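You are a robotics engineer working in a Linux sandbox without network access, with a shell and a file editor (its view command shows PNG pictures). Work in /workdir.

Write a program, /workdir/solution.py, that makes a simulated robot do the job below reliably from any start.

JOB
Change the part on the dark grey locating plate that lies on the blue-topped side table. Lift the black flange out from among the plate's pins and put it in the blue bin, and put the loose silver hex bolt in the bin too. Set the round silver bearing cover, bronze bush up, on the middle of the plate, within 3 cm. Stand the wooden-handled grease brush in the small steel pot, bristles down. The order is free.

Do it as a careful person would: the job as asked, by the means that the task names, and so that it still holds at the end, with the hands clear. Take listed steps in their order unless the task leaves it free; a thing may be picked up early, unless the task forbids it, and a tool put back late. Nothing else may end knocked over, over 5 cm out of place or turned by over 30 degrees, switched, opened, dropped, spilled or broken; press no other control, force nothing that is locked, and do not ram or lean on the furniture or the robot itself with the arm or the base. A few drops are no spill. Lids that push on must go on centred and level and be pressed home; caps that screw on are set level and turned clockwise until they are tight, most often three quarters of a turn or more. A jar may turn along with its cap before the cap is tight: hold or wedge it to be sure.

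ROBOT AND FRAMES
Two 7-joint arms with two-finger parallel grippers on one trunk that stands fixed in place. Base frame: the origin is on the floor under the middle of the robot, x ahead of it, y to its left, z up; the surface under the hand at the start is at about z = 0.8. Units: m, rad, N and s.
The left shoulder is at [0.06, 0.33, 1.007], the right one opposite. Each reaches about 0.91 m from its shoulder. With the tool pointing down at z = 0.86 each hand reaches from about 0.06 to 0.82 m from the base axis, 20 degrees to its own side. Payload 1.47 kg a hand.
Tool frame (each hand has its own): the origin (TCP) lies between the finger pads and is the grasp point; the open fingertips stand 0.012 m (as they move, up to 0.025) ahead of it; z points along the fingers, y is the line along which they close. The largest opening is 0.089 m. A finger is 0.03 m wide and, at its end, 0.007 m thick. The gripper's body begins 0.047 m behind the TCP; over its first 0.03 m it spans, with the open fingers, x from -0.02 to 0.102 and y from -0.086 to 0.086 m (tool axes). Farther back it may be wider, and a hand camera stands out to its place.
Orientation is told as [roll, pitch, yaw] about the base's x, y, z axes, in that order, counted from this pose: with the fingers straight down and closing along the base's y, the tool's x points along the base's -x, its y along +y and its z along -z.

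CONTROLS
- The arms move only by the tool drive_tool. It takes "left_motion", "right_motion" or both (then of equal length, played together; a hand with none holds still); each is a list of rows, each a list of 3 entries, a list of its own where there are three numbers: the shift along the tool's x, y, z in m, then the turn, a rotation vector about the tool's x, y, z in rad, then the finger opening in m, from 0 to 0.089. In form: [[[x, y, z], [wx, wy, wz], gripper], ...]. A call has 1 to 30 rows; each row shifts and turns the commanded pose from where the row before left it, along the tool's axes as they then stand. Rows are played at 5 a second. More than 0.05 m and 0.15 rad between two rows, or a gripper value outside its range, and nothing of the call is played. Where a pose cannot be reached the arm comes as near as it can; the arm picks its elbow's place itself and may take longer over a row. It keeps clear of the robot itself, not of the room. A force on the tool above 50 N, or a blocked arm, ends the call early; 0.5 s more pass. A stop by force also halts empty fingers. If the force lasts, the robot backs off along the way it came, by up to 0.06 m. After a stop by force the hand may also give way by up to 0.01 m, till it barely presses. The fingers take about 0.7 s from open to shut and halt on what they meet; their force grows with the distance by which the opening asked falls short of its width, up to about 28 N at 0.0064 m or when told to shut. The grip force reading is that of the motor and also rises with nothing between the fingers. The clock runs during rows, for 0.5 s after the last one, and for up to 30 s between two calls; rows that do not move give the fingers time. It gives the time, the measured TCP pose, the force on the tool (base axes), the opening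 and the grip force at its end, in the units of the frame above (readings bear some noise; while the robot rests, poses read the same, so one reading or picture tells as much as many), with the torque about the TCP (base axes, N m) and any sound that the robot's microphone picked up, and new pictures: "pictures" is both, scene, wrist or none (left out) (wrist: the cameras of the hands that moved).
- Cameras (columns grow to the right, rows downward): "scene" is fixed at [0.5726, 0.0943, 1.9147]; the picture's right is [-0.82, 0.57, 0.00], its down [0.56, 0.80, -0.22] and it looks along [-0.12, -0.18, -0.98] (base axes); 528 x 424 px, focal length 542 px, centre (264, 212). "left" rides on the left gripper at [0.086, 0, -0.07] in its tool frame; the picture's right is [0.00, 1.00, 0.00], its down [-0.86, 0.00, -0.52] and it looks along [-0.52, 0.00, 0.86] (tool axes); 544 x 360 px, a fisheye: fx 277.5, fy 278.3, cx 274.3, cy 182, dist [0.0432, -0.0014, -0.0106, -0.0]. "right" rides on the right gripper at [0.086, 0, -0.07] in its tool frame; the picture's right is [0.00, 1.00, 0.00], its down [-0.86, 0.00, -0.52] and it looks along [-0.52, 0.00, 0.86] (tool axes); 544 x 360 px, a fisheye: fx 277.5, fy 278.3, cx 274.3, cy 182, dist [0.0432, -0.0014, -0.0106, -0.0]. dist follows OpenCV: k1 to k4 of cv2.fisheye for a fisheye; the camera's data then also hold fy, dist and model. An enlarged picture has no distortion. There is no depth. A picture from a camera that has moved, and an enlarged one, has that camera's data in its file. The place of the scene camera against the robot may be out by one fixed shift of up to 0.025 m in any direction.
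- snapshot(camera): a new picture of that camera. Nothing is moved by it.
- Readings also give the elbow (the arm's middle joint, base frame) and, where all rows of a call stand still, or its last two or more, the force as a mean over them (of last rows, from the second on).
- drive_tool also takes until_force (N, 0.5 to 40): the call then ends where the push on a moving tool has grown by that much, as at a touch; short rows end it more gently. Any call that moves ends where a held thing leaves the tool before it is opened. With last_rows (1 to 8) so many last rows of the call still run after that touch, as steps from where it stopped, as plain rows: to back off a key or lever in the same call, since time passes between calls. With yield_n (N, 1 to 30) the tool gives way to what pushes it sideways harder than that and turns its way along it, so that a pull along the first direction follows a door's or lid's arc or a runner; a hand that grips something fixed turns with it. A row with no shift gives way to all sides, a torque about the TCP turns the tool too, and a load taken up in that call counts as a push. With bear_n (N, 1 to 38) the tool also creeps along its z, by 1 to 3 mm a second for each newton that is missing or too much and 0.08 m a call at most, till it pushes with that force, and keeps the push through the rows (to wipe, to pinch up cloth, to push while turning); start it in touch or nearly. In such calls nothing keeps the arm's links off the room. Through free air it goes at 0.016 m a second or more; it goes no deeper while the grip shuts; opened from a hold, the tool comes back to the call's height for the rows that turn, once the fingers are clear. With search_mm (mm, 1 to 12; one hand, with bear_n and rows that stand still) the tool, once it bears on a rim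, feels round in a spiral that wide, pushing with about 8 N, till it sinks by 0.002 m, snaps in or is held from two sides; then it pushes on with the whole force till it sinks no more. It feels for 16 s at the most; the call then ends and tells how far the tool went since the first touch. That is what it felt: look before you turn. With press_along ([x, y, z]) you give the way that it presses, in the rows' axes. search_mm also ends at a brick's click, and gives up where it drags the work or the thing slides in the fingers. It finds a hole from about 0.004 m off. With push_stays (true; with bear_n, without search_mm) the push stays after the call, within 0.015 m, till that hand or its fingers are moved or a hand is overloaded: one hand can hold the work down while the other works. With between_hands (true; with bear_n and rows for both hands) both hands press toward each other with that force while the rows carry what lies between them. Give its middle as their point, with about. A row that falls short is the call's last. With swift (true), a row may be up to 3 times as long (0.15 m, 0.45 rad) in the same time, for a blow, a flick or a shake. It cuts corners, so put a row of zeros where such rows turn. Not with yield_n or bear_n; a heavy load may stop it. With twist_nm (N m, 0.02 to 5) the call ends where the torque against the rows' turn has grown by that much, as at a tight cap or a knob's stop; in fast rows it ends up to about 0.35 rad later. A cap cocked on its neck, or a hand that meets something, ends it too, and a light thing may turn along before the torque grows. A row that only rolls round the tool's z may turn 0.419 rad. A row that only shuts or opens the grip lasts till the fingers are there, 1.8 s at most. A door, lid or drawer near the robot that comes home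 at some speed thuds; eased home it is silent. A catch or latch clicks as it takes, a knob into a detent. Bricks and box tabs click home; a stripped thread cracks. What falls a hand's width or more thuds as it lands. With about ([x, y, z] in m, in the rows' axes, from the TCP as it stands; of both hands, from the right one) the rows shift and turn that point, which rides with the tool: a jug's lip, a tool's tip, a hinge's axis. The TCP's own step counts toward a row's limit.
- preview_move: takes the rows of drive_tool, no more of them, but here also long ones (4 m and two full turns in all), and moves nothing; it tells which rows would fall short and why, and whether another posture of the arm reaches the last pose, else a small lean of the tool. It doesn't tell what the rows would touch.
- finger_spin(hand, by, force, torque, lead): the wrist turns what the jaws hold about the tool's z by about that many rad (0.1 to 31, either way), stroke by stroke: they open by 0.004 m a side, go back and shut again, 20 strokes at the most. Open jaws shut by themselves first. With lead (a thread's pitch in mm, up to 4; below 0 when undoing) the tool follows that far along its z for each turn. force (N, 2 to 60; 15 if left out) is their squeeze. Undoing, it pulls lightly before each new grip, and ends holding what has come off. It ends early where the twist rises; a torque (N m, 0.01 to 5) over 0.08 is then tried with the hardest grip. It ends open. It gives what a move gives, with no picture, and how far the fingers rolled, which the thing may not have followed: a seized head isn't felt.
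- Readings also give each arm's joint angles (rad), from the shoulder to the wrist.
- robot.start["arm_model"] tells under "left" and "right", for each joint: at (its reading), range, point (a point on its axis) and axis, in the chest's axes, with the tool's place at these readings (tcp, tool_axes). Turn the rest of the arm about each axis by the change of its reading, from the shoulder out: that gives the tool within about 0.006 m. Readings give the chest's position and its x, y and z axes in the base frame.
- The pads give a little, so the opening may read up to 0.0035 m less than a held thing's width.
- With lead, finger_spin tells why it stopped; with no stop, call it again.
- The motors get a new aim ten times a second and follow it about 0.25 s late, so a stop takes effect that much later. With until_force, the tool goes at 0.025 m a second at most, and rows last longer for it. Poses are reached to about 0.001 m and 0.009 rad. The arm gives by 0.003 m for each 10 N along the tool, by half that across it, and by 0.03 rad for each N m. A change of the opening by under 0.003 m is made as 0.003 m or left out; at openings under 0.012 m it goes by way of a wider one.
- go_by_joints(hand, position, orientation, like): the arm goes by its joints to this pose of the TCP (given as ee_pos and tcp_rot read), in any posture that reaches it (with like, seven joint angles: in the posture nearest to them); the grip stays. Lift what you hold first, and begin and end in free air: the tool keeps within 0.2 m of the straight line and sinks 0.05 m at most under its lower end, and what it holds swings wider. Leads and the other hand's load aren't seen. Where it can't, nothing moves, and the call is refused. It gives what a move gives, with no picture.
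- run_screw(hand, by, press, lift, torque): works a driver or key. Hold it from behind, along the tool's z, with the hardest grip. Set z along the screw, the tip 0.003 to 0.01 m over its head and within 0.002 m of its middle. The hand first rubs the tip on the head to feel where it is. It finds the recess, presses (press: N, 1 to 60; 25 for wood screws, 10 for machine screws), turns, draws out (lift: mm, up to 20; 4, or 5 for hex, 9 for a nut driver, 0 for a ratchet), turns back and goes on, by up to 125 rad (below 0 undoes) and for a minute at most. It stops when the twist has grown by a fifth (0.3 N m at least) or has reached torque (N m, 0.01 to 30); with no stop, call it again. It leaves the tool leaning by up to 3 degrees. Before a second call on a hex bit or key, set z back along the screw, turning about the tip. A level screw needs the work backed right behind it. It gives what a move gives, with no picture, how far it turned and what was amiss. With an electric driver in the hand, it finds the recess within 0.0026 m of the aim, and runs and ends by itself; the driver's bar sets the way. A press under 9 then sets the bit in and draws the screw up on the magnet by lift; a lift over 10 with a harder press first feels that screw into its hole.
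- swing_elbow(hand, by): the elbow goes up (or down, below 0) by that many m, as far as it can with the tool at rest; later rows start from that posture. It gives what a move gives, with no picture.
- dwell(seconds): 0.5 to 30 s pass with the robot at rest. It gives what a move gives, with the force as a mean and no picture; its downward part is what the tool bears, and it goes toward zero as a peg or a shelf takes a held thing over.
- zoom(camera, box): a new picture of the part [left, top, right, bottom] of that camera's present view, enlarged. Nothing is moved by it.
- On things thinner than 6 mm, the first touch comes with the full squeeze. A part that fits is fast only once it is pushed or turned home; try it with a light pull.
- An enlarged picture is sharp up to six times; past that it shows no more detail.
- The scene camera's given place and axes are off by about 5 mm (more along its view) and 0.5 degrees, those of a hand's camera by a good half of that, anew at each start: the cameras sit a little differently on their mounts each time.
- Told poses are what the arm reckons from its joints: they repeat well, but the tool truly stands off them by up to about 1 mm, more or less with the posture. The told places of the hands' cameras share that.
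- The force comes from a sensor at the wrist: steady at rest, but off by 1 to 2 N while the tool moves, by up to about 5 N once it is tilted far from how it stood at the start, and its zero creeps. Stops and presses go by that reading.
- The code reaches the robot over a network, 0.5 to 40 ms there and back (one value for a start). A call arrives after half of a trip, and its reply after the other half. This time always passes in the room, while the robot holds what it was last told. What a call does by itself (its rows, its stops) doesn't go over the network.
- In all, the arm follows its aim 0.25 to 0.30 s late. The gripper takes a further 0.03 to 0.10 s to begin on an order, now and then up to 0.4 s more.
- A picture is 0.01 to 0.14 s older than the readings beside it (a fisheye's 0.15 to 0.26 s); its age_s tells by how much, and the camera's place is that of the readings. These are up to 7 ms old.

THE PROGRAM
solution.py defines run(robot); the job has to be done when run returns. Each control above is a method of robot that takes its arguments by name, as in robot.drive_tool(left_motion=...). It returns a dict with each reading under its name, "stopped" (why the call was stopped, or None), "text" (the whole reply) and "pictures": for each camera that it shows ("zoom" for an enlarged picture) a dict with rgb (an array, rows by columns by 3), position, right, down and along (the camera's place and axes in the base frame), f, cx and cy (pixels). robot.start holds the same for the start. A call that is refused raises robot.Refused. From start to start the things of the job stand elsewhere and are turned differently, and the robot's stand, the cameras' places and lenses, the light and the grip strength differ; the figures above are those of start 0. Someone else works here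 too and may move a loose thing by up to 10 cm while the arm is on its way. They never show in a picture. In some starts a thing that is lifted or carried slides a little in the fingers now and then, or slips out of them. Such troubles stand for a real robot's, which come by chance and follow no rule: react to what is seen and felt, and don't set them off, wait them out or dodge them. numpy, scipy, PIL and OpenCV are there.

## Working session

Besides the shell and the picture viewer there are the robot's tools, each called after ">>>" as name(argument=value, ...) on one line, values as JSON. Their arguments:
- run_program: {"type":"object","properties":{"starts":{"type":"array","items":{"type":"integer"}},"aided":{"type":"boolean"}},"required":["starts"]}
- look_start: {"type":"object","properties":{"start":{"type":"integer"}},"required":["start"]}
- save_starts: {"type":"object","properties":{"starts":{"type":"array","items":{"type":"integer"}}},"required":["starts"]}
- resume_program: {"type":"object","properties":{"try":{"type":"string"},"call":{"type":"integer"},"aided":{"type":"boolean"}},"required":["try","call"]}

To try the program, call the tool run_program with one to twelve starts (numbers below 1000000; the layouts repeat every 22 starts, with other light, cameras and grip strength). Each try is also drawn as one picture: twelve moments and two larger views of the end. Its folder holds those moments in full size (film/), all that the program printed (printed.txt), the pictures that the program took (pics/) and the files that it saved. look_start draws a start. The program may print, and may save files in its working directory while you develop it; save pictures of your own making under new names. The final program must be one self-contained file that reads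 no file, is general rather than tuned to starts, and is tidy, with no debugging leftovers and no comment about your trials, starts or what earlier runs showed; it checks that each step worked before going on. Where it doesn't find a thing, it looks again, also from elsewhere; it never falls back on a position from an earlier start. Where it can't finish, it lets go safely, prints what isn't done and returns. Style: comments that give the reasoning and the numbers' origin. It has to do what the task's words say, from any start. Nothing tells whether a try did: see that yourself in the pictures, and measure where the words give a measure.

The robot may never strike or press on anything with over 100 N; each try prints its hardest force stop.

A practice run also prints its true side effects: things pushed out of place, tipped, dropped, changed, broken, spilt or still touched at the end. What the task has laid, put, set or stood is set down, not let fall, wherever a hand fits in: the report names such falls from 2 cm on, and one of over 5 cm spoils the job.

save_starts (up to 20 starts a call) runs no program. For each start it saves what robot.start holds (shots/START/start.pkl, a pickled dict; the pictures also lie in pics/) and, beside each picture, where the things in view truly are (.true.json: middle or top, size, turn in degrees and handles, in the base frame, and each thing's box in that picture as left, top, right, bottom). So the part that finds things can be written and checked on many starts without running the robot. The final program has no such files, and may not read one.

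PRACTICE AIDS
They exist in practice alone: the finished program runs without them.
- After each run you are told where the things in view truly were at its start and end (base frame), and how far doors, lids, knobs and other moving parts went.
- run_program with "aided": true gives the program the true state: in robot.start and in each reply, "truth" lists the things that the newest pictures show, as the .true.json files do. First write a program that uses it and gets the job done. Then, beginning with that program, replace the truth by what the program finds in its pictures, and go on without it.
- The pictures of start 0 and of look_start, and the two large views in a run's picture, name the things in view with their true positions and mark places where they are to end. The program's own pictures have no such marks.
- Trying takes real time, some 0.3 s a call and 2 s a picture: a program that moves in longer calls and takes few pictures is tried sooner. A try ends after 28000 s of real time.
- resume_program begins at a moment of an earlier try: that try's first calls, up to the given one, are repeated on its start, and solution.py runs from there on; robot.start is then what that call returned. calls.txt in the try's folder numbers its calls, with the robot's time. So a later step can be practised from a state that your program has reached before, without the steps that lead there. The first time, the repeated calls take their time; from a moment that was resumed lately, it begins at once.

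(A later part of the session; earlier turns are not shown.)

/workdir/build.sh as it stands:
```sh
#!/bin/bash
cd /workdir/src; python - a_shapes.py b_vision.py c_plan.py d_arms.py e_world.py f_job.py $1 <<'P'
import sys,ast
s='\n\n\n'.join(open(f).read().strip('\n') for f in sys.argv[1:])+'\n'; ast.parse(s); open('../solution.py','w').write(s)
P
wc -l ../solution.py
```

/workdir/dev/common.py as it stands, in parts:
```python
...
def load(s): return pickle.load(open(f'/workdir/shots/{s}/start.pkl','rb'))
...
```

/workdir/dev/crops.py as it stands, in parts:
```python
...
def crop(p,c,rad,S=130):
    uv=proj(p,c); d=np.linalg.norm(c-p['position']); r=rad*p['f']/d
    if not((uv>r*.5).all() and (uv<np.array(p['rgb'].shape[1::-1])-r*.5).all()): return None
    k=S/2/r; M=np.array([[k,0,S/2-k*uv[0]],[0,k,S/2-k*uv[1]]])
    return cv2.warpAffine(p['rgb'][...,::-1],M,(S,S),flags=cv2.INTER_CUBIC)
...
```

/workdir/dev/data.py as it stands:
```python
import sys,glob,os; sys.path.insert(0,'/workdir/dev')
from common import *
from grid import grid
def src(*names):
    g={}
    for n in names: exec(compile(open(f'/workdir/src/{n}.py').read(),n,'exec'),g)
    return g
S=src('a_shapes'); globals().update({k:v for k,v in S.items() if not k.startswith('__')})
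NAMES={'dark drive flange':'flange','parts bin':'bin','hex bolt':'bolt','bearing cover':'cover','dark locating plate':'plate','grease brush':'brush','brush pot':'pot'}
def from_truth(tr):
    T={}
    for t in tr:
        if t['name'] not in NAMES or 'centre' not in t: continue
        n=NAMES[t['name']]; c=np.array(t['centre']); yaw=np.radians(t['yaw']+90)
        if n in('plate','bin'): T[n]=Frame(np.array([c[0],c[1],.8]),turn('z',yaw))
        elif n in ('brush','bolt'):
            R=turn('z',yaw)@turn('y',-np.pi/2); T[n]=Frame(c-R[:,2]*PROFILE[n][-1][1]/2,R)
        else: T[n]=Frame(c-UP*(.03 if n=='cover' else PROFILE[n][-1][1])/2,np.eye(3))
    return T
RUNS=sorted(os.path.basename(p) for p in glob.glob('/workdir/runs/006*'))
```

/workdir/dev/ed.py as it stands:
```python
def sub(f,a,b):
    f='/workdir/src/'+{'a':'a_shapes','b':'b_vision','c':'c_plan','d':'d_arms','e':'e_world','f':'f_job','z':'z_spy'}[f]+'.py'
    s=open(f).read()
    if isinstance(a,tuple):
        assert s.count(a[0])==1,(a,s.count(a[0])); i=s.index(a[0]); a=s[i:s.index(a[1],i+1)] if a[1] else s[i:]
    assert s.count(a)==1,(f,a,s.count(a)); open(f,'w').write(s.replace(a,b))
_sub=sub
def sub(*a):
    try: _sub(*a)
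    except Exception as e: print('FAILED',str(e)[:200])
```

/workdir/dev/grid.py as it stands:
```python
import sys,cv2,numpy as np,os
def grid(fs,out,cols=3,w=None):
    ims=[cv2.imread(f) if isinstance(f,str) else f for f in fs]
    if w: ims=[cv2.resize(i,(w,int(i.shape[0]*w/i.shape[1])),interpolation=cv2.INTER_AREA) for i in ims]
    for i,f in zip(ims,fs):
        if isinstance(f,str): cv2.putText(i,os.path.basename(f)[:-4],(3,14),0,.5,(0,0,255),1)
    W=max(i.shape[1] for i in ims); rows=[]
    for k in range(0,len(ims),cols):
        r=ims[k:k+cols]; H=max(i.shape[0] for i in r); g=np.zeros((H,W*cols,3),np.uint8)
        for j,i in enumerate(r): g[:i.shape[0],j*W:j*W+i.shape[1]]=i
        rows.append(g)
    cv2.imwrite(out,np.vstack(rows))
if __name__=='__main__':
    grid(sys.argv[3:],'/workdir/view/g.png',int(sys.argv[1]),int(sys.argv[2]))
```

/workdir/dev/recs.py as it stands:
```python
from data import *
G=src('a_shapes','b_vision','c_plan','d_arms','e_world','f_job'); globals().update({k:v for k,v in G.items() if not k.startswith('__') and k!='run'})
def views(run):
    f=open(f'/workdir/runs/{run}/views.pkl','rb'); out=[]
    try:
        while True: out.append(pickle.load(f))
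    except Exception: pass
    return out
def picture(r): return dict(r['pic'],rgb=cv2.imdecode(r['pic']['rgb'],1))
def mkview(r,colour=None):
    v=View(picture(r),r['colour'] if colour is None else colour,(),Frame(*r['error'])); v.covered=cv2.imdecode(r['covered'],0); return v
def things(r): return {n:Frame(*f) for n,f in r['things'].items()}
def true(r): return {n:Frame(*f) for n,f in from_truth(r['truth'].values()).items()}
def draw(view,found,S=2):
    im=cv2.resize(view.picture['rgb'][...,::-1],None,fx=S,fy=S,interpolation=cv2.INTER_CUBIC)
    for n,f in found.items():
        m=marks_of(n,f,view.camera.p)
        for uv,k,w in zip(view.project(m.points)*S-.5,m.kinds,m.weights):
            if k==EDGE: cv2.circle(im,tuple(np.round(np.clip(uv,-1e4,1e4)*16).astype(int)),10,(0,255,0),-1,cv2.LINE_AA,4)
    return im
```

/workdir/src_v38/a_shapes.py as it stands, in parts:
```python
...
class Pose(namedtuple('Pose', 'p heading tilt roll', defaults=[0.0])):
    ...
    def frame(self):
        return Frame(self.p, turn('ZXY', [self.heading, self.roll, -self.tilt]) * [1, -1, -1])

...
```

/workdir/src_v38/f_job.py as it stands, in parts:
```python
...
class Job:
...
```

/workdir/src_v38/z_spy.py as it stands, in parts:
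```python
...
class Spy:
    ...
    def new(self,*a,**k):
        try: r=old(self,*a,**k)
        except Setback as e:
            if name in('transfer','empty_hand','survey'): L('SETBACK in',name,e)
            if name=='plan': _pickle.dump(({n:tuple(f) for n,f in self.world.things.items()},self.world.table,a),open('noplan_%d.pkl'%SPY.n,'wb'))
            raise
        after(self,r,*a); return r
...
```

>>> resume_program(try="038_start199", call=178, aided=true)

```text
start 199: the program ran to its end; ended at 467 s after 79 calls; force stops 0; side effects: none; picture: runs/040_start199/film.png
truly, at the start (base frame, m): dark drive flange middle [0.78, -0.05, 0.846], turned -90.0 degrees; parts bin middle [0.511, 0.217, 0.862], turned -14.0 degrees; hex bolt middle [0.376, -0.007, 0.807], turned -90.0 degrees; bearing cover middle [0.542, -0.203, 0.815], turned 16.0 degrees; dark locating plate middle [0.78, -0.05, 0.846], turned -90.0 degrees; grease brush middle [0.36, -0.155, 0.811], turned -90.0 degrees; brush pot top [0.591, 0.014, 0.804], turned 152.0 degrees; bronze bush of cover one middle [0.542, -0.203, 0.834], slid to 0.0 (shut 0.0, open 0.014); brush pot middle [0.591, 0.014, 0.84], turned 152.0 degrees
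truly, at the end (base frame, m): dark drive flange middle [0.52, 0.244, 0.836], turned -25.0 degrees; parts bin middle [0.511, 0.217, 0.862], turned -14.0 degrees; hex bolt middle [0.499, 0.151, 0.811], turned -163.0 degrees; bearing cover middle [0.78, -0.052, 0.829], turned 31.0 degrees; dark locating plate middle [0.78, -0.05, 0.846], turned -90.0 degrees; grease brush middle [0.59, 0.011, 0.886], turned 72.0 degrees; brush pot top [0.591, 0.014, 0.804], turned 152.0 degrees
truly, parts that move: bronze bush of cover one slides from 0 (shut) to 14 (open) mm: 0 at the start, 0 to 0 on the way, 0 at the end
```

```bash
cd /workdir && tail -n +2 runs/040_start199/log.txt | cut -c1-190
```

```text
 13 345.0 survey pla 25!! bin 25!! fla 25!! cov 24!! pot 24!! bru 25!! bol 24!! missing [] []
 21 362.1 survey pla 1 bin 2 fla 0 cov 1 pot 1 bru 1 bol 1 missing [] []
 22 362.1 PLAN brush staged right room 20 h42 t55 r0 [0.505 0.034 0.828] -> right room 20 h130 t55 r0 [ 0.491 -0.054  0.828]
 24 373.4 look right brush pla 1 bin 2 fla 1 cov 1 pot 0 bru 1 bol 1
 26 378.1 look right brush pla 1 bin 2 fla 1 cov 1 pot 0 bru 1 bol 2
 28 381.9 look right brush pla 1 bin 2 fla 1 cov 1 pot 0 bru 0 bol 2
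 31 386.2 look right None pla 1 bin 2 fla 0 cov 3 pot 1 bol 1 *bru 1 [0.023 0.    0.063] 0.0241
 32 386.2   put True right room 20 h130 t55 r0 [ 0.492 -0.055  0.829]
 35 390.6 look right None pla 1 bin 2 fla 0 cov 3 pot 1 bol 1 *bru 1 [0.02  0.001 0.065] 0.0241
 37 396.5 look right None pla 1 bin 2 fla 0 cov 3 pot 1 bol 1 *bru 1 [0.019 0.001 0.065] 0.0241
 38 400.2 stop stopped in row 14 (right hand): the force on the tool changed by as much as was asked; the [([0.4912, -0.0547, 0.8276], [0.0, -0.1, -0.3], 0.0241)]
 39 400.2 look right None pla 1 bin 2 fla 0 cov 3 pot 1 bol 1 *bru 1 [0.024 0.001 0.062] 0.0241
 41 404.3 DONE brush
 48 413.8 survey pla 1 bin 2 fla 0 cov 3 pot 1 bru 0 bol 1 missing [] []
 49 413.8 PLAN brush  left room 8 h310 t20 r0 [0.438 0.023 0.83 ] -> left room 14 h-130 t-70 r0 [ 0.581 -0.     0.916]
 51 425.5 look left brush pla 1 bin 2 fla 0 cov 3 pot 1 bru 1 bol 1
 53 430.3 look left brush pla 1 bin 2 fla 0 cov 3 pot 1 bru 1 bol 1
 55 434.0 look left brush pla 1 bin 2 fla 0 cov 3 pot 1 bru 0 bol 1
 58 439.1 look left None pla 1 bin 2 fla 0 cov 3 pot 1 bol 1 *bru 0 [0.021 0.    0.027] 0.0196
 59 439.1   put False left room 14 h-130 t-70 r0 [ 0.579 -0.001  0.916]
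 62 444.2   follow pot None (360, 544, 3)
 66 444.2 look left pot pla 1 bin 2 fla 0 cov 3 pot 1 bol 1 *bru 1 [ 0.02  -0.     0.029] 0.0196
 68 450.8 look left pot pla 1 bin 2 fla 0 cov 3 pot 1 bol 1 *bru 1 [ 0.02  -0.     0.029] 0.0196
 69 454.1 stop stopped in row 11 (left hand): the force on the tool changed by as much as was asked; the  [([0.5774, -0.0027, 0.9149], [1.1, -2.4, 1.7], 0.0196)]
 70 454.1 look left pot pla 1 bin 2 fla 0 cov 3 pot 1 bol 1 *bru 1 [ 0.02  -0.     0.029] 0.0196
 72 458.1 DONE brush
 79 466.5 survey pla 1 bin 2 fla 0 cov 3 pot 1 bol 1 missing [] []
 79 466.5 END cpu 29
```

```bash
cd /workdir/dev && python - <<'E'
from ed import sub
sub('c',"liking, 0.02, enter, 0.06)","liking, 0.022, enter, 0.06)")
sub('c',"        # Out of a tight place any grip on ferrule or handle will do, to lay it down elsewhere.\n","        # Out of a tight place any grip on ferrule (0.024 thick) or handle will do, to lay it down elsewhere.\n")
E
cd .. && ./build.sh && python dev/lint.py
```

```text
1764 ../solution.py
long []
blank runs [] trailing 0
```

>>> run_program(starts=[206,207,208,209,210,211,212,213,214,215,216,217])

```text
start 206: the program ran to its end; ended at 374 s after 224 calls; force stops 0; side effects: none; picture: runs/041_start206/film.png
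truly, at the start (base frame, m): dark drive flange middle [0.78, -0.05, 0.846], turned -90.0 degrees; parts bin middle [0.488, 0.222, 0.862], turned 108.0 degrees; hex bolt middle [0.376, -0.007, 0.807], turned -90.0 degrees; bearing cover middle [0.572, -0.213, 0.815], turned 104.0 degrees; dark locating plate middle [0.78, -0.05, 0.846], turned -90.0 degrees; grease brush middle [0.36, -0.155, 0.811], turned -90.0 degrees; brush pot top [0.567, -0.033, 0.804], turned -143.0 degrees; bronze bush of cover one middle [0.572, -0.213, 0.834], slid to 0.0 (shut 0.0, open 0.014); brush pot middle [0.567, -0.033, 0.84], turned -143.0 degrees
truly, at the end (base frame, m): dark drive flange middle [0.459, 0.21, 0.836], turned -45.0 degrees; parts bin middle [0.488, 0.222, 0.862], turned 108.0 degrees; hex bolt middle [0.56, 0.247, 0.811], turned -72.0 degrees; bearing cover middle [0.781, -0.05, 0.829], turned 84.0 degrees; dark locating plate middle [0.78, -0.05, 0.846], turned -90.0 degrees; grease brush middle [0.57, -0.032, 0.886], turned -33.0 degrees; brush pot top [0.567, -0.033, 0.804], turned -143.0 degrees
truly, parts that move: bronze bush of cover one slides from 0 (shut) to 14 (open) mm: 0 at the start, 0 to 0 on the way, 0 at the end
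Setback: stopped in row 9 (right hand): the held thing left the tool

start 207: the program ran to its end; ended at 335 s after 198 calls; force stops 0; side effects: none; picture: runs/041_start207/film.png
truly, at the start (base frame, m): dark drive flange middle [0.83, -0.1, 0.846], turned -90.0 degrees; parts bin middle [0.49, 0.154, 0.862], turned -25.0 degrees; hex bolt middle [0.426, -0.057, 0.807], turned -90.0 degrees; bearing cover middle [0.613, -0.26, 0.815], turned 12.0 degrees; dark locating plate middle [0.83, -0.1, 0.846], turned -90.0 degrees; grease brush middle [0.41, -0.205, 0.811], turned -90.0 degrees; brush pot top [0.53, -0.042, 0.804], turned 139.0 degrees; brush pot middle [0.53, -0.042, 0.84], turned 139.0 degrees
truly, at the end (base frame, m): dark drive flange middle [0.497, 0.175, 0.836], turned 14.0 degrees; parts bin middle [0.49, 0.154, 0.862], turned -25.0 degrees; hex bolt middle [0.462, 0.093, 0.811], turned 168.0 degrees; bearing cover middle [0.831, -0.1, 0.829], turned 45.0 degrees; dark locating plate middle [0.83, -0.1, 0.846], turned -90.0 degrees; grease brush middle [0.528, -0.044, 0.886], turned 138.0 degrees; brush pot top [0.53, -0.042, 0.804], turned 139.0 degrees
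truly, parts that move: bronze bush of cover one slides from 0 (shut) to 14 (open) mm: 0 at the start, 0 to 0 on the way, 0 at the end
Setback: the flange could not be set down

start 208: the program ran to its end; ended at 725 s after 492 calls; force stops 0; side effects: none; picture: runs/041_start208/film.png
truly, at the start (base frame, m): dark drive flange middle [0.78, -0.05, 0.846], turned -90.0 degrees; parts bin middle [0.504, 0.163, 0.862], turned 161.0 degrees; hex bolt middle [0.376, -0.007, 0.807], turned -90.0 degrees; bearing cover middle [0.589, -0.158, 0.815], turned 110.0 degrees; dark locating plate middle [0.78, -0.05, 0.846], turned -90.0 degrees; grease brush middle [0.36, -0.155, 0.811], turned -90.0 degrees; brush pot top [0.665, 0.155, 0.804], turned -88.0 degrees; bronze bush of cover one middle [0.589, -0.158, 0.834], slid to 0.0 (shut 0.0, open 0.014); brush pot middle [0.665, 0.155, 0.84], turned -88.0 degrees
truly, at the end (base frame, m): dark drive flange middle [0.496, 0.132, 0.836], turned -55.0 degrees; parts bin middle [0.504, 0.163, 0.862], turned 160.0 degrees; hex bolt middle [0.528, 0.227, 0.811], turned -32.0 degrees; bearing cover middle [0.782, -0.049, 0.829], turned 100.0 degrees; dark locating plate middle [0.78, -0.05, 0.846], turned -90.0 degrees; grease brush middle [0.457, -0.068, 0.811], turned -42.0 degrees; brush pot top [0.665, 0.155, 0.804], turned -88.0 degrees
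truly, parts that move: bronze bush of cover one slides from 0 (shut) to 14 (open) mm: 0 at the start, 0 to 0 on the way, 0 at the end
Setback: the brush could not be set down
Setback: the pot is not where it was
Setback: stopped in row 5 (right hand): the held thing left the tool
Setback: the pot is not where it was
Setback: the brush could not be set down
Setback: the brush could not be set down
Setback: the brush could not be set down
Setback: the brush could not be set down
Not done: the brush was not seen in its place (pot).

start 209: the program ran to its end; ended at 293 s after 173 calls; force stops 0; side effects: none; picture: runs/041_start209/film.png
truly, at the start (base frame, m): dark drive flange middle [0.78, -0.05, 0.846], turned -90.0 degrees; parts bin middle [0.5, 0.167, 0.862], turned -138.0 degrees; hex bolt middle [0.376, -0.007, 0.807], turned -90.0 degrees; bearing cover middle [0.403, -0.234, 0.815], turned 103.0 degrees; dark locating plate middle [0.78, -0.05, 0.846], turned -90.0 degrees; grease brush middle [0.36, -0.155, 0.811], turned -90.0 degrees; brush pot top [0.606, -0.195, 0.804], turned 30.0 degrees; bronze bush of cover one middle [0.403, -0.234, 0.834], slid to 0.0 (shut 0.0, open 0.014); brush pot middle [0.606, -0.195, 0.84], turned 30.0 degrees
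truly, at the end (base frame, m): dark drive flange middle [0.527, 0.138, 0.836], turned -15.0 degrees; parts bin middle [0.5, 0.167, 0.862], turned -138.0 degrees; hex bolt middle [0.455, 0.217, 0.811], turned -112.0 degrees; bearing cover middle [0.782, -0.049, 0.829], turned 44.0 degrees; dark locating plate middle [0.78, -0.05, 0.846], turned -90.0 degrees; grease brush middle [0.608, -0.192, 0.886], turned -12.0 degrees; brush pot top [0.606, -0.195, 0.804], turned 30.0 degrees
truly, parts that move: bronze bush of cover one slides from 0 (shut) to 14 (open) mm: 0 at the start, 0 to 0 on the way, 0 at the end

start 210: the program ran to its end; ended at 304 s after 174 calls; force stops 0; side effects: none; picture: runs/041_start210/film.png
truly, at the start (base frame, m): dark drive flange middle [0.73, -0.05, 0.846], turned -90.0 degrees; parts bin middle [0.465, 0.218, 0.862], turned -18.0 degrees; hex bolt middle [0.326, -0.007, 0.807], turned -90.0 degrees; bearing cover middle [0.465, -0.194, 0.815], turned -43.0 degrees; dark locating plate middle [0.73, -0.05, 0.846], turned -90.0 degrees; grease brush middle [0.31, -0.155, 0.811], turned -90.0 degrees; brush pot top [0.535, 0.019, 0.804], turned -33.0 degrees; brush pot middle [0.535, 0.019, 0.84], turned -33.0 degrees; bronze bush of cover one middle [0.465, -0.194, 0.834], slid to 0.0 (shut 0.0, open 0.014)
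truly, at the end (base frame, m): dark drive flange middle [0.477, 0.244, 0.836], turned 35.0 degrees; parts bin middle [0.465, 0.218, 0.862], turned -18.0 degrees; hex bolt middle [0.444, 0.154, 0.811], turned -22.0 degrees; bearing cover middle [0.731, -0.049, 0.829], turned -53.0 degrees; dark locating plate middle [0.73, -0.05, 0.846], turned -90.0 degrees; grease brush middle [0.534, 0.019, 0.886], turned 147.0 degrees; brush pot top [0.535, 0.019, 0.804], turned -33.0 degrees
truly, parts that move: bronze bush of cover one slides from 0 (shut) to 14 (open) mm: 0 at the start, 0 to 0 on the way, 0 at the end

start 211: the program ran to its end; ended at 492 s after 323 calls; force stops 0; side effects: none; picture: runs/041_start211/film.png
truly, at the start (base frame, m): dark drive flange middle [0.78, -0.05, 0.846], turned -90.0 degrees; parts bin middle [0.471, 0.169, 0.862], turned 86.0 degrees; hex bolt middle [0.376, -0.007, 0.807], turned -90.0 degrees; bearing cover middle [0.544, -0.22, 0.815], turned 124.0 degrees; dark locating plate middle [0.78, -0.05, 0.846], turned -90.0 degrees; grease brush middle [0.36, -0.155, 0.811], turned -90.0 degrees; brush pot top [0.483, -0.02, 0.804], turned -19.0 degrees; brush pot middle [0.483, -0.02, 0.84], turned -19.0 degrees; bronze bush of cover one middle [0.544, -0.22, 0.834], slid to 0.0 (shut 0.0, open 0.014)
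truly, at the end (base frame, m): dark drive flange middle [0.44, 0.167, 0.836], turned -65.0 degrees; parts bin middle [0.471, 0.169, 0.862], turned 86.0 degrees; hex bolt middle [0.538, 0.163, 0.811], turned -92.0 degrees; bearing cover middle [0.78, -0.05, 0.829], turned 123.0 degrees; dark locating plate middle [0.78, -0.05, 0.846], turned -90.0 degrees; grease brush middle [0.481, -0.02, 0.886], turned 131.0 degrees; brush pot top [0.483, -0.02, 0.804], turned -19.0 degrees
truly, parts that move: bronze bush of cover one slides from 0 (shut) to 14 (open) mm: 0 at the start, 0 to 0 on the way, 0 at the end
Setback: stopped in row 5 (right hand): the held thing left the tool
Setback: stopped in row 23 (left hand): the held thing left the tool
Setback: stopped in row 8 (right hand): the held thing left the tool
Setback: stopped in row 6 (right hand): the held thing left the tool

start 212: the program ran to its end; ended at 344 s after 200 calls; force stops 0; side effects: none; picture: runs/041_start212/film.png
truly, at the start (base frame, m): dark drive flange middle [0.73, -0.1, 0.846], turned -90.0 degrees; parts bin middle [0.425, 0.148, 0.862], turned 60.0 degrees; hex bolt middle [0.326, -0.057, 0.807], turned -90.0 degrees; bearing cover middle [0.431, -0.104, 0.815], turned -14.0 degrees; dark locating plate middle [0.73, -0.1, 0.846], turned -90.0 degrees; grease brush middle [0.31, -0.205, 0.811], turned -90.0 degrees; brush pot top [0.552, -0.126, 0.804], turned 97.0 degrees; bronze bush of cover one middle [0.431, -0.104, 0.834], slid to 0.0 (shut 0.0, open 0.014); brush pot middle [0.552, -0.126, 0.84], turned 97.0 degrees
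truly, at the end (base frame, m): dark drive flange middle [0.401, 0.164, 0.836], turned -5.0 degrees; parts bin middle [0.425, 0.148, 0.862], turned 60.0 degrees; hex bolt middle [0.486, 0.111, 0.811], turned -112.0 degrees; bearing cover middle [0.73, -0.101, 0.829], turned -45.0 degrees; dark locating plate middle [0.73, -0.1, 0.846], turned -90.0 degrees; grease brush middle [0.551, -0.127, 0.886], turned 73.0 degrees; brush pot top [0.552, -0.126, 0.804], turned 97.0 degrees
truly, parts that move: bronze bush of cover one slides from 0 (shut) to 14 (open) mm: 0 at the start, 0 to 0 on the way, 0 at the end
Setback: stopped in row 6 (right hand): the held thing left the tool
Setback: stopped in row 11 (left hand): the held thing left the tool
Setback: stopped in row 7 (left hand): the held thing left the tool

start 213: the program ran to its end; ended at 290 s after 170 calls; force stops 0; side effects: none; picture: runs/041_start213/film.png
truly, at the start (base frame, m): dark drive flange middle [0.73, -0.05, 0.846], turned -90.0 degrees; parts bin middle [0.461, 0.179, 0.862], turned 160.0 degrees; hex bolt middle [0.326, -0.007, 0.807], turned -90.0 degrees; bearing cover middle [0.49, -0.213, 0.815], turned -11.0 degrees; dark locating plate middle [0.73, -0.05, 0.846], turned -90.0 degrees; grease brush middle [0.31, -0.155, 0.811], turned -90.0 degrees; brush pot top [0.47, -0.038, 0.804], turned -156.0 degrees; bronze bush of cover one middle [0.49, -0.213, 0.834], slid to 0.0 (shut 0.0, open 0.014); brush pot middle [0.47, -0.038, 0.84], turned -156.0 degrees
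truly, at the end (base frame, m): dark drive flange middle [0.449, 0.15, 0.836], turned -55.0 degrees; parts bin middle [0.461, 0.179, 0.862], turned 160.0 degrees; hex bolt middle [0.486, 0.245, 0.811], turned 168.0 degrees; bearing cover middle [0.731, -0.05, 0.829], turned -11.0 degrees; dark locating plate middle [0.73, -0.05, 0.846], turned -90.0 degrees; grease brush middle [0.444, -0.017, 0.886], turned 148.0 degrees; brush pot top [0.444, -0.02, 0.804], turned -166.0 degrees
truly, parts that move: bronze bush of cover one slides from 0 (shut) to 14 (open) mm: 0 at the start, 0 to 0 on the way, 0 at the end
Setback: stopped in row 10 (right hand): the held thing left the tool

start 214: the program ran to its end; ended at 488 s after 282 calls; force stops 0; side effects: none; picture: runs/041_start214/film.png
truly, at the start (base frame, m): dark drive flange middle [0.78, -0.05, 0.846], turned -90.0 degrees; parts bin middle [0.401, 0.172, 0.862], turned 164.0 degrees; hex bolt middle [0.376, -0.007, 0.807], turned -90.0 degrees; bearing cover middle [0.573, -0.102, 0.815], turned 32.0 degrees; dark locating plate middle [0.78, -0.05, 0.846], turned -90.0 degrees; grease brush middle [0.36, -0.155, 0.811], turned -90.0 degrees; brush pot top [0.453, -0.081, 0.804], turned -82.0 degrees; brush pot middle [0.453, -0.081, 0.84], turned -82.0 degrees
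truly, at the end (base frame, m): dark drive flange middle [0.394, 0.149, 0.836], turned -85.0 degrees; parts bin middle [0.401, 0.172, 0.862], turned 164.0 degrees; hex bolt middle [0.422, 0.24, 0.811], turned -42.0 degrees; bearing cover middle [0.782, -0.052, 0.829], turned -18.0 degrees; dark locating plate middle [0.78, -0.05, 0.846], turned -90.0 degrees; grease brush middle [0.455, -0.082, 0.886], turned -51.0 degrees; brush pot top [0.453, -0.081, 0.804], turned -82.0 degrees
truly, parts that move: bronze bush of cover one slides from 0 (shut) to 14 (open) mm: 0 at the start, 0 to 0 on the way, 0 at the end
Setback: stopped in row 8 (right hand): the held thing left the tool
Setback: stopped in row 7 (right hand): the held thing left the tool
Setback: stopped in row 4 (right hand): the held thing left the tool

start 215: the program ran to its end; ended at 332 s after 195 calls; force stops 0; side effects: none; picture: runs/041_start215/film.png
truly, at the start (base frame, m): dark drive flange middle [0.78, -0.1, 0.846], turned -90.0 degrees; parts bin middle [0.558, 0.205, 0.862], turned 101.0 degrees; hex bolt middle [0.376, -0.057, 0.807], turned -90.0 degrees; bearing cover middle [0.503, -0.201, 0.815], turned 89.0 degrees; dark locating plate middle [0.78, -0.1, 0.846], turned -90.0 degrees; grease brush middle [0.36, -0.205, 0.811], turned -90.0 degrees; brush pot top [0.466, -0.004, 0.804], turned 41.0 degrees; bronze bush of cover one middle [0.503, -0.201, 0.834], slid to 0.0 (shut 0.0, open 0.014); brush pot middle [0.466, -0.004, 0.84], turned 41.0 degrees
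truly, at the end (base frame, m): dark drive flange middle [0.52, 0.195, 0.836], turned -75.0 degrees; parts bin middle [0.558, 0.205, 0.862], turned 101.0 degrees; hex bolt middle [0.626, 0.22, 0.811], turned -81.0 degrees; bearing cover middle [0.78, -0.1, 0.829], turned 92.0 degrees; dark locating plate middle [0.78, -0.1, 0.846], turned -90.0 degrees; grease brush middle [0.466, -0.004, 0.886], turned 138.0 degrees; brush pot top [0.466, -0.004, 0.804], turned 41.0 degrees
truly, parts that move: bronze bush of cover one slides from 0 (shut) to 14 (open) mm: 0 at the start, 0 to 0 on the way, 0 at the end
Setback: stopped in row 9 (right hand): the held thing left the tool

start 216: the program ran to its end; ended at 287 s after 171 calls; force stops 0; side effects: none; picture: runs/041_start216/film.png
truly, at the start (base frame, m): dark drive flange middle [0.78, 0.0, 0.846], turned -90.0 degrees; parts bin middle [0.424, 0.247, 0.862], turned -96.0 degrees; hex bolt middle [0.376, 0.043, 0.807], turned -90.0 degrees; bearing cover middle [0.544, -0.153, 0.815], turned 47.0 degrees; dark locating plate middle [0.78, 0.0, 0.846], turned -90.0 degrees; grease brush middle [0.36, -0.105, 0.811], turned -90.0 degrees; brush pot top [0.565, -0.022, 0.804], turned 120.0 degrees; bronze bush of cover one middle [0.544, -0.153, 0.834], slid to 0.0 (shut 0.0, open 0.014); brush pot middle [0.565, -0.022, 0.84], turned 120.0 degrees
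truly, at the end (base frame, m): dark drive flange middle [0.454, 0.244, 0.836], turned -135.0 degrees; parts bin middle [0.424, 0.247, 0.862], turned -96.0 degrees; hex bolt middle [0.359, 0.254, 0.811], turned -62.0 degrees; bearing cover middle [0.781, 0.001, 0.829], turned 26.0 degrees; dark locating plate middle [0.78, 0.0, 0.846], turned -90.0 degrees; grease brush middle [0.564, -0.02, 0.886], turned -25.0 degrees; brush pot top [0.565, -0.022, 0.804], turned 120.0 degrees
truly, parts that move: bronze bush of cover one slides from 0 (shut) to 14 (open) mm: 0 at the start, 0 to 0 on the way, 0 at the end
Setback: stopped in row 16 (right hand): the held thing left the tool

start 217: the program ran to its end; ended at 309 s after 181 calls; force stops 0; side effects: none; picture: runs/041_start217/film.png
truly, at the start (base frame, m): dark drive flange middle [0.78, -0.05, 0.846], turned -90.0 degrees; parts bin middle [0.43, 0.239, 0.862], turned -86.0 degrees; hex bolt middle [0.376, -0.007, 0.807], turned -90.0 degrees; bearing cover middle [0.538, -0.202, 0.815], turned 128.0 degrees; dark locating plate middle [0.78, -0.05, 0.846], turned -90.0 degrees; grease brush middle [0.36, -0.155, 0.811], turned -90.0 degrees; brush pot top [0.46, 0.004, 0.804], turned 78.0 degrees; bronze bush of cover one middle [0.538, -0.202, 0.834], slid to 0.0 (shut 0.0, open 0.014); brush pot middle [0.46, 0.004, 0.84], turned 78.0 degrees
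truly, at the end (base frame, m): dark drive flange middle [0.469, 0.242, 0.836], turned -41.0 degrees; parts bin middle [0.43, 0.239, 0.862], turned -86.0 degrees; hex bolt middle [0.363, 0.232, 0.811], turned 88.0 degrees; bearing cover middle [0.781, -0.05, 0.829], turned 168.0 degrees; dark locating plate middle [0.78, -0.05, 0.846], turned -90.0 degrees; grease brush middle [0.46, 0.002, 0.886], turned -51.0 degrees; brush pot top [0.46, 0.004, 0.804], turned 78.0 degrees
truly, parts that move: bronze bush of cover one slides from 0 (shut) to 14 (open) mm: 0 at the start, 0 to 0 on the way, 0 at the end
```

```bash
cd /workdir && mkdir -p src_v41 && cp src/*.py src_v41/ && cp solution.py src_v41/final.py; sed -n 128,260p runs/041_start208/calls.txt | grep -v zoom | awk '{printf "%s:%s ", $1, substr($4,1,4)}'; echo; ls runs/041_start208/pics | grep -v json | grep -v zoom | sed 's/.png//' | tr '\n' ' '; cat dev/t_w.py
```

```text
128:snap 129:driv 130:driv 131:snap 132:prev 133:prev 134:driv 135:snap 136:driv 137:snap 138:driv 139:snap 140:driv 141:driv 142:driv 143:driv 144:go_b 149:prev 150:driv 151:snap 152:driv 153:snap 154:driv 155:snap 156:driv 157:driv 158:snap 159:prev 160:prev 161:driv 162:snap 167:driv 168:snap 173:driv 174:snap 179:driv 180:snap 181:prev 182:driv 183:prev 184:driv 185:snap 186:driv 187:driv 188:driv 189:go_b 194:prev 195:driv 196:snap 197:driv 198:snap 199:driv 200:snap 201:driv 202:driv 203:snap 204:prev 205:prev 206:driv 207:snap 212:driv 213:snap 218:driv 219:snap 220:prev 221:driv 222:prev 223:driv 224:driv 225:go_b 230:prev 231:driv 232:snap 233:driv 234:snap 235:driv 236:snap 237:driv 238:driv 239:snap 240:prev 241:prev 242:driv 243:driv 244:driv 245:go_b 250:prev 251:driv 252:snap 253:driv 254:snap 255:driv 256:snap 257:driv 258:driv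 259:snap 260:prev 
000_left 000_right 000_scene 015_right 027_right 029_right 034_right 037_right 039_right 043_right 048_right 051_right 053_right 068_right 071_right 073_right 077_right 082_right 085_right 091_right 110_left 113_left 115_left 119_left 123_left 126_left 132_left 149_right 152_right 154_right 157_right 161_right 164_right 166_right 179_right 182_right 184_right 187_right 192_right 198_right 204_right 210_right 216_right 228_right 230_right 232_right 236_right 240_right 246_right 252_right 266_right 269_right 271_right 274_right 288_right 290_right 292_right 295_right 300_right 306_right 312_right 318_right 320_right 323_right 335_right 338_right 340_right 343_right 347_right 353_right 359_right 365_right 371_right 373_right 375_right 388_right 390_right 392_right 395_right 399_right 406_right 412_right 418_right 423_right 435_right 437_right 439_right 442_right 447_right 453_right 459_right 465_right 472_right 474_right 476_right 489_right 491_right 493_right 496_right 501_right 507_right 513_right 519_right 525_right 527_right 529_right from recs import *
ims=[]
for a in sys.argv[1:]:
    run,n=a.split(':'); R=views(run); i=int(np.argmin([abs(r['n']-int(n)) for r in R])); r=R[i]; v=mkview(r); T=things(r)
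    if r['load']:
        h=r['load'][1]; rd=r['readings']; T[r['load'][0]]=Frame(np.array(rd[h+'_ee_pos']),turn('xyz',rd[h+'_tcp_rot'])@np.diag([-1.,1,-1]))@Frame(*r['load'][2])
    ims.append(cv2.resize(draw(v,T),(660,437),interpolation=cv2.INTER_AREA)); print(r['n'],r['cam'],{n:(t['centre'],t['yaw'],t['tilt']) for n,t in r['truth'].items() if n in('bolt','brush')},'bolt' in T and (middle('bolt',T['bolt']).round(4),np.degrees(yaw_of('bolt',T['bolt'])).round()))
if len(ims)%2: ims.append(ims[0]*0)
cv2.imwrite('../view/g.png',np.vstack([np.hstack(ims[i:i+2]) for i in range(0,len(ims),2)]))
```

View /workdir/runs/041_start208/film.png

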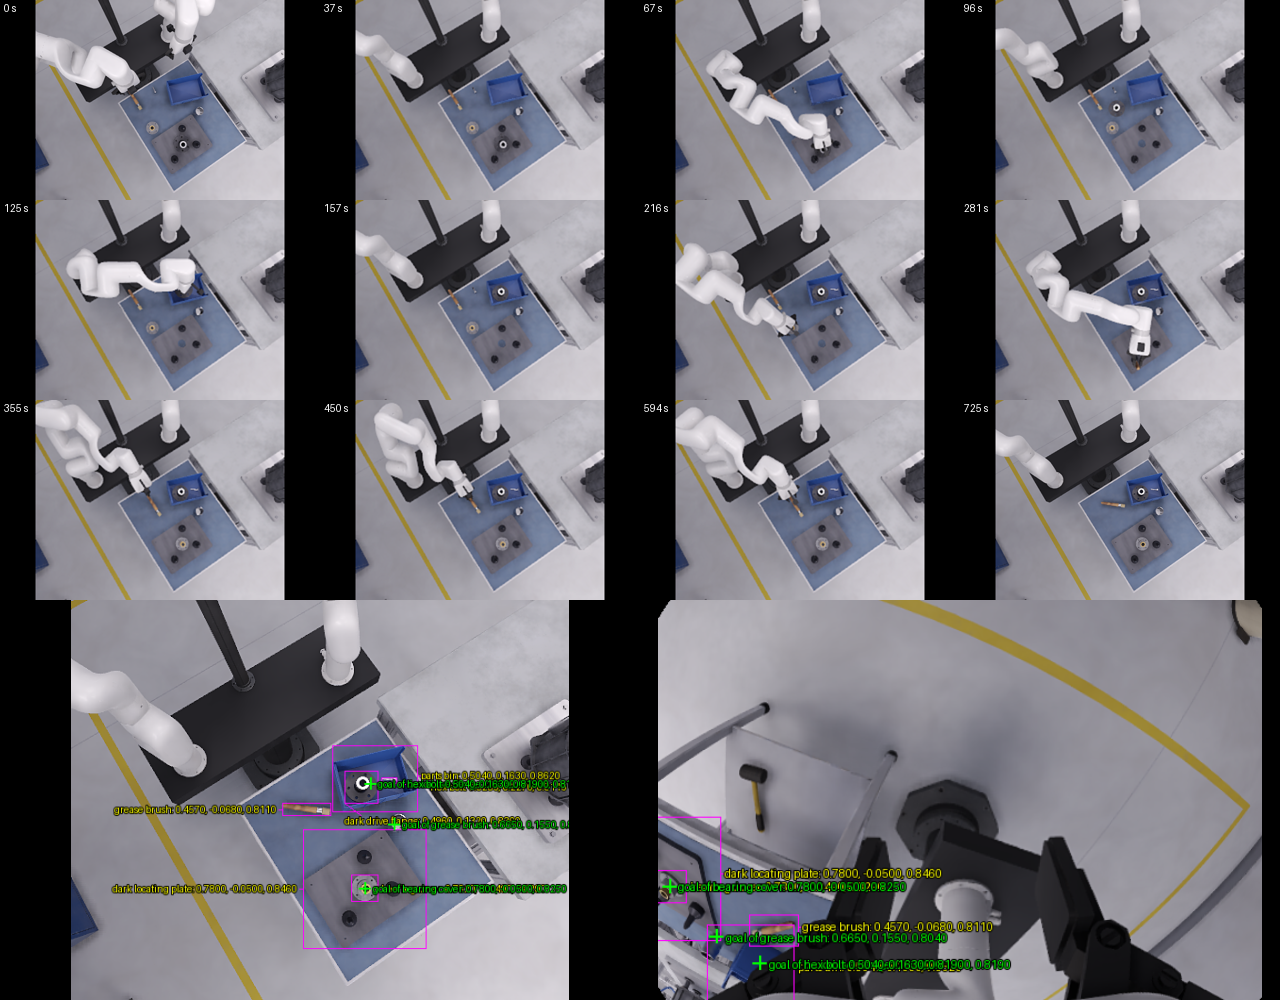

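```bash
cd /workdir && python - <<'E'
from PIL import Image
import glob,json
d='/workdir/runs/041_start208/pics/'
o=Image.new('RGB',(544*3,720))
for i,n in enumerate(('192','198','204','210','252')):
    o.paste(Image.open(d+n+'_right.png'),(544*(i%3),360*(i//3))); j=json.load(open(d+n+'_right.json')); print(n,j['position'],j['along'])
z=[f for f in sorted(glob.glob(d+'*zoom.png')) if f<d+'179'][-4:]
s=Image.new('RGB',(1056,848))
for i,f in enumerate(z): s.paste(Image.open(f),(528*(i%2),424*(i//2)))
o.paste(s.crop((400,330,944,690)),(1088,360)); o.save('/tmp/a.png')
E
```

```text
192 [0.735, -0.0726, 0.9941] [0.7418, -0.6268, 0.2385]
198 [0.7355, -0.072, 0.9409] [0.7417, -0.6268, 0.2387]
204 [0.7346, -0.0719, 0.9411] [0.7456, -0.6222, 0.2385]
210 [0.7334, -0.071, 0.9416] [0.7473, -0.6234, 0.23]
252 [0.7104, -0.08, 0.9999] [0.8585, -0.4961, -0.1296]
```

View /tmp/a.png

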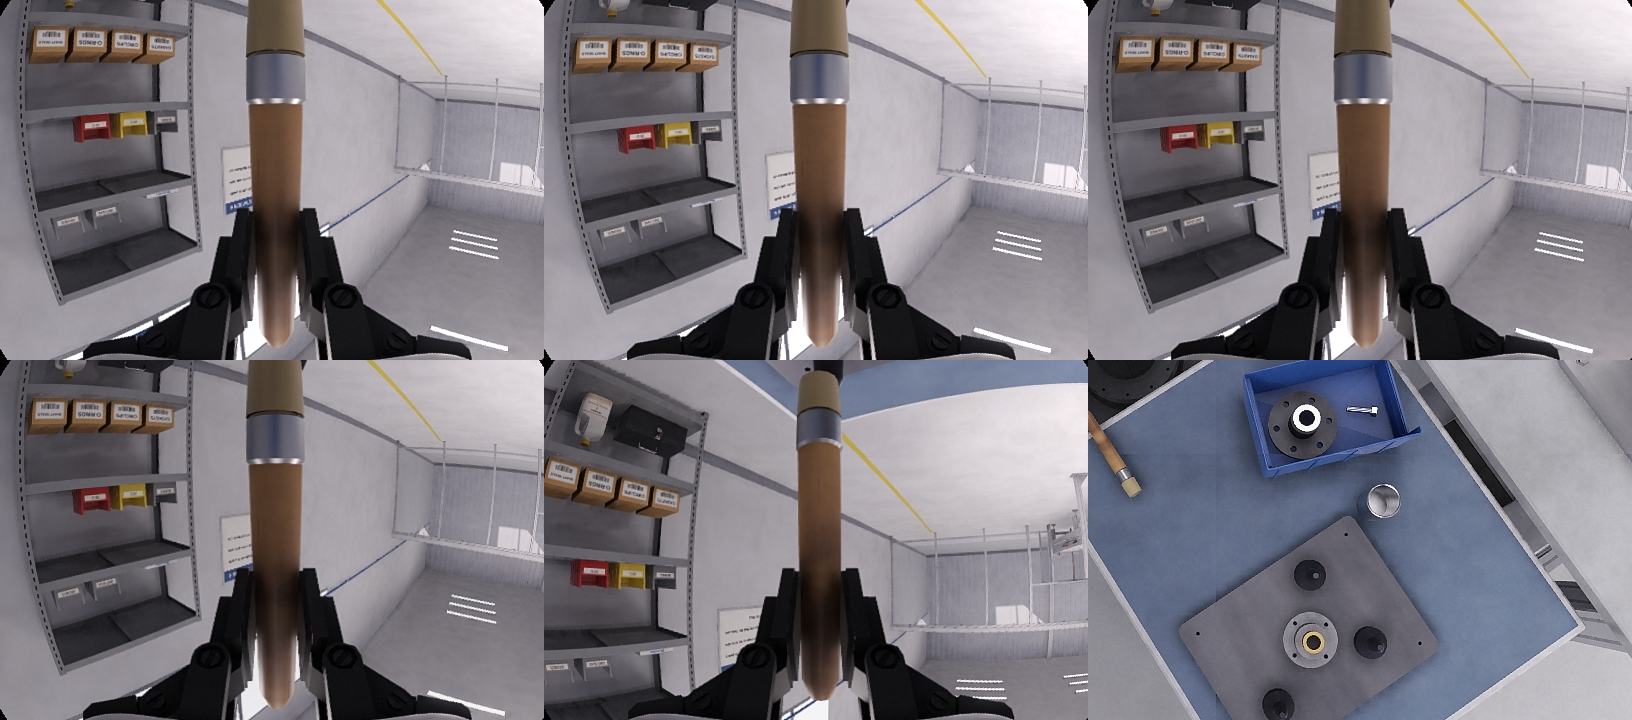

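```bash
cd /workdir/dev && cat > t_pot.py <<'E'
from data import *
import json,cv2
from PIL import Image
g=src('a_shapes','b_vision','c_plan','d_arms','e_world')
def pic(f): return dict(json.load(open(f[:-4]+'.json')),rgb=np.array(Image.open(f).convert('RGB')))
def overviews(run):
    z=sorted(glob.glob(f'/workdir/runs/{run}/pics/*zoom.png'))
    return [z[i:i+4] for i in range(0,len(z),4)]
def ov(fs):
    t=[pic(f) for f in fs]; return dict(t[0],rgb=np.vstack([np.hstack([t[0]['rgb'],t[1]['rgb']]),np.hstack([t[2]['rgb'],t[3]['rgb']])]))
if __name__=='__main__':
    run=sys.argv[1]; col=g['table_colour'](pic(f'/workdir/runs/{run}/pics/000_scene.png'))
    for fs in overviews(run)[:7]:
        v=g['View'](ov(fs),col); T={}
        for n in ('plate','bin','flange','cover'): T[n]=g['search'](v,n,g['WORK_MIDDLE'],.45,T).frame
        ms=[g['refine_resting'](v,'pot',g['resting']('pot',p,y,T,0),T) for p,y in g['sweep'](v,'pot',g['WORK_MIDDLE'],.45,T,0)[:8]]
        print(fs[0][-12:-9],' | '.join('%s %.2f %.2f'%(m.frame.p[:2].round(2),m.fit,m.seen) for m in sorted(ms,key=lambda m:-m.merit)[:4]))
E
python t_pot.py 041_start208
```

```text
009 [0.65 0.16] 0.68 0.94 | [ 0.8  -0.14] 0.52 0.93 | [0.8  0.02] 0.51 0.93 | [0.67 0.  ] 0.45 0.96
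019 [0.65 0.16] 0.68 0.94 | [ 0.8  -0.14] 0.51 0.93 | [0.8  0.02] 0.51 0.93 | [0.68 0.  ] 0.44 0.96
061 [0.65 0.16] 0.68 0.94 | [0.8  0.02] 0.51 0.94 | [ 0.8  -0.14] 0.51 0.93 | [0.68 0.  ] 0.43 0.96
086 [0.65 0.16] 0.68 0.94 | [ 0.8  -0.14] 0.51 0.93 | [0.8  0.02] 0.50 0.94 | [0.67 0.  ] 0.45 0.95
092 [0.65 0.16] 0.69 0.94 | [0.8  0.02] 0.51 0.94 | [ 0.8  -0.14] 0.51 0.93 | [0.68 0.  ] 0.43 0.95
103 [0.65 0.16] 0.68 0.94 | [ 0.8  -0.14] 0.51 0.93 | [0.8  0.02] 0.51 0.94 | [0.68 0.  ] 0.45 0.96
127 [0.65 0.16] 0.68 0.94 | [ 0.8  -0.14] 0.52 0.93 | [0.8  0.02] 0.51 0.94 | [0.67 0.  ] 0.46 0.96
```

```bash
cd /workdir/dev && sed -i 's/overviews(run)\[:7\]/overviews(run)[7:17]/' t_pot.py && python t_pot.py 041_start208; cd ..; cat > src/z_only.py <<'E'
# ---- DEV ONLY: survey only
Job.next_thing=lambda j:None
E
./build.sh "z_spy.py z_only.py"
```

```text
133 [0.65 0.16] 0.68 0.94 | [ 0.8  -0.14] 0.51 0.93 | [0.8  0.02] 0.50 0.94 | [0.48 0.13] 0.48 0.86
143 [0.65 0.16] 0.68 0.94 | [0.8  0.02] 0.51 0.94 | [ 0.8  -0.14] 0.50 0.93 | [0.67 0.  ] 0.45 0.96
173 [0.65 0.16] 0.68 0.94 | [ 0.8  -0.14] 0.51 0.93 | [0.8  0.02] 0.51 0.94 | [0.67 0.  ] 0.45 0.96
193 [0.65 0.16] 0.67 0.94 | [0.8  0.02] 0.50 0.94 | [0.48 0.13] 0.45 0.86 | [ 0.84 -0.18] 0.40 0.92
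199 [0.65 0.16] 0.68 0.94 | [0.8  0.02] 0.50 0.94 | [0.48 0.13] 0.46 0.86 | [ 0.84 -0.18] 0.35 0.92
205 [0.65 0.16] 0.70 0.90 | [0.8  0.02] 0.51 0.94 | [0.48 0.13] 0.46 0.86 | [ 0.84 -0.18] 0.34 0.94
221 [0.65 0.16] 0.68 0.94 | [0.8  0.02] 0.50 0.94 | [ 0.8  -0.14] 0.50 0.93 | [0.67 0.  ] 0.46 0.96
241 [0.65 0.16] 0.68 0.94 | [0.8  0.02] 0.50 0.94 | [0.48 0.13] 0.46 0.86 | [0.66 0.08] 0.36 0.94
247 [0.65 0.16] 0.68 0.94 | [0.8  0.02] 0.51 0.94 | [0.48 0.13] 0.47 0.86 | [ 0.84 -0.18] 0.35 0.92
260 [0.65 0.16] 0.68 0.94 | [ 0.8  -0.14] 0.51 0.93 | [0.8  0.02] 0.50 0.94 | [0.67 0.  ] 0.45 0.96
1849 ../solution.py
```

>>> run_program(starts=[208], aided=true)

```text
start 208: the program ran to its end; ended at 36 s after 18 calls; force stops 0; side effects: none; picture: runs/042_start208/film.png
truly, at the start (base frame, m): dark drive flange middle [0.78, -0.05, 0.846], turned -90.0 degrees; parts bin middle [0.504, 0.163, 0.862], turned 161.0 degrees; hex bolt middle [0.376, -0.007, 0.807], turned -90.0 degrees; bearing cover middle [0.589, -0.158, 0.815], turned 110.0 degrees; dark locating plate middle [0.78, -0.05, 0.846], turned -90.0 degrees; grease brush middle [0.36, -0.155, 0.811], turned -90.0 degrees; brush pot top [0.665, 0.155, 0.804], turned -88.0 degrees; bronze bush of cover one middle [0.589, -0.158, 0.834], slid to 0.0 (shut 0.0, open 0.014); brush pot middle [0.665, 0.155, 0.84], turned -88.0 degrees
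truly, at the end (base frame, m): dark drive flange middle [0.78, -0.05, 0.846], turned -90.0 degrees; parts bin middle [0.504, 0.163, 0.862], turned 161.0 degrees; hex bolt middle [0.376, -0.007, 0.807], turned -90.0 degrees; bearing cover middle [0.589, -0.158, 0.815], turned 110.0 degrees; dark locating plate middle [0.78, -0.05, 0.846], turned -90.0 degrees; grease brush middle [0.36, -0.155, 0.811], turned -90.0 degrees; brush pot top [0.665, 0.155, 0.804], turned -88.0 degrees
truly, parts that move: bronze bush of cover one slides from 0 (shut) to 14 (open) mm: 0 at the start, 0 to 0 on the way, 0 at the end
Not done: the flange was not seen in its place (bin).
Not done: the bolt was not seen in its place (bin).
Not done: the cover was not seen in its place (plate).
Not done: the brush was not seen in its place (pot).
```

```bash
cd /workdir && cat runs/042_start208/log.txt | cut -c1-200; cat dev/recs.py
```

```text
 10  20.1 survey pla 21!! bin 18!! fla 20!! cov 20!! pot 18!! bru 19!! bol 19!! missing [] []
 18  36.2 survey pla 3 bin 3 fla 4 cov 4 pot 340!! bru 4 bol 2 missing [] []
 18  36.2 END cpu 9
from data import *
G=src('a_shapes','b_vision','c_plan','d_arms','e_world','f_job'); globals().update({k:v for k,v in G.items() if not k.startswith('__') and k!='run'})
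def views(run):
    f=open(f'/workdir/runs/{run}/views.pkl','rb'); out=[]
    try:
        while True: out.append(pickle.load(f))
    except Exception: pass
    return out
def picture(r): return dict(r['pic'],rgb=cv2.imdecode(r['pic']['rgb'],1))
def mkview(r,colour=None):
    v=View(picture(r),r['colour'] if colour is None else colour,(),Frame(*r['error'])); v.covered=cv2.imdecode(r['covered'],0); return v
def things(r): return {n:Frame(*f) for n,f in r['things'].items()}
def true(r): return {n:Frame(*f) for n,f in from_truth(r['truth'].values()).items()}
def draw(view,found,S=2):
    im=cv2.resize(view.picture['rgb'][...,::-1],None,fx=S,fy=S,interpolation=cv2.INTER_CUBIC)
    for n,f in found.items():
        m=marks_of(n,f,view.camera.p)
        for uv,k,w in zip(view.project(m.points)*S-.5,m.kinds,m.weights):
            if k==EDGE: cv2.circle(im,tuple(np.round(np.clip(uv,-1e4,1e4)*16).astype(int)),10,(0,255,0),-1,cv2.LINE_AA,4)
    return im
```

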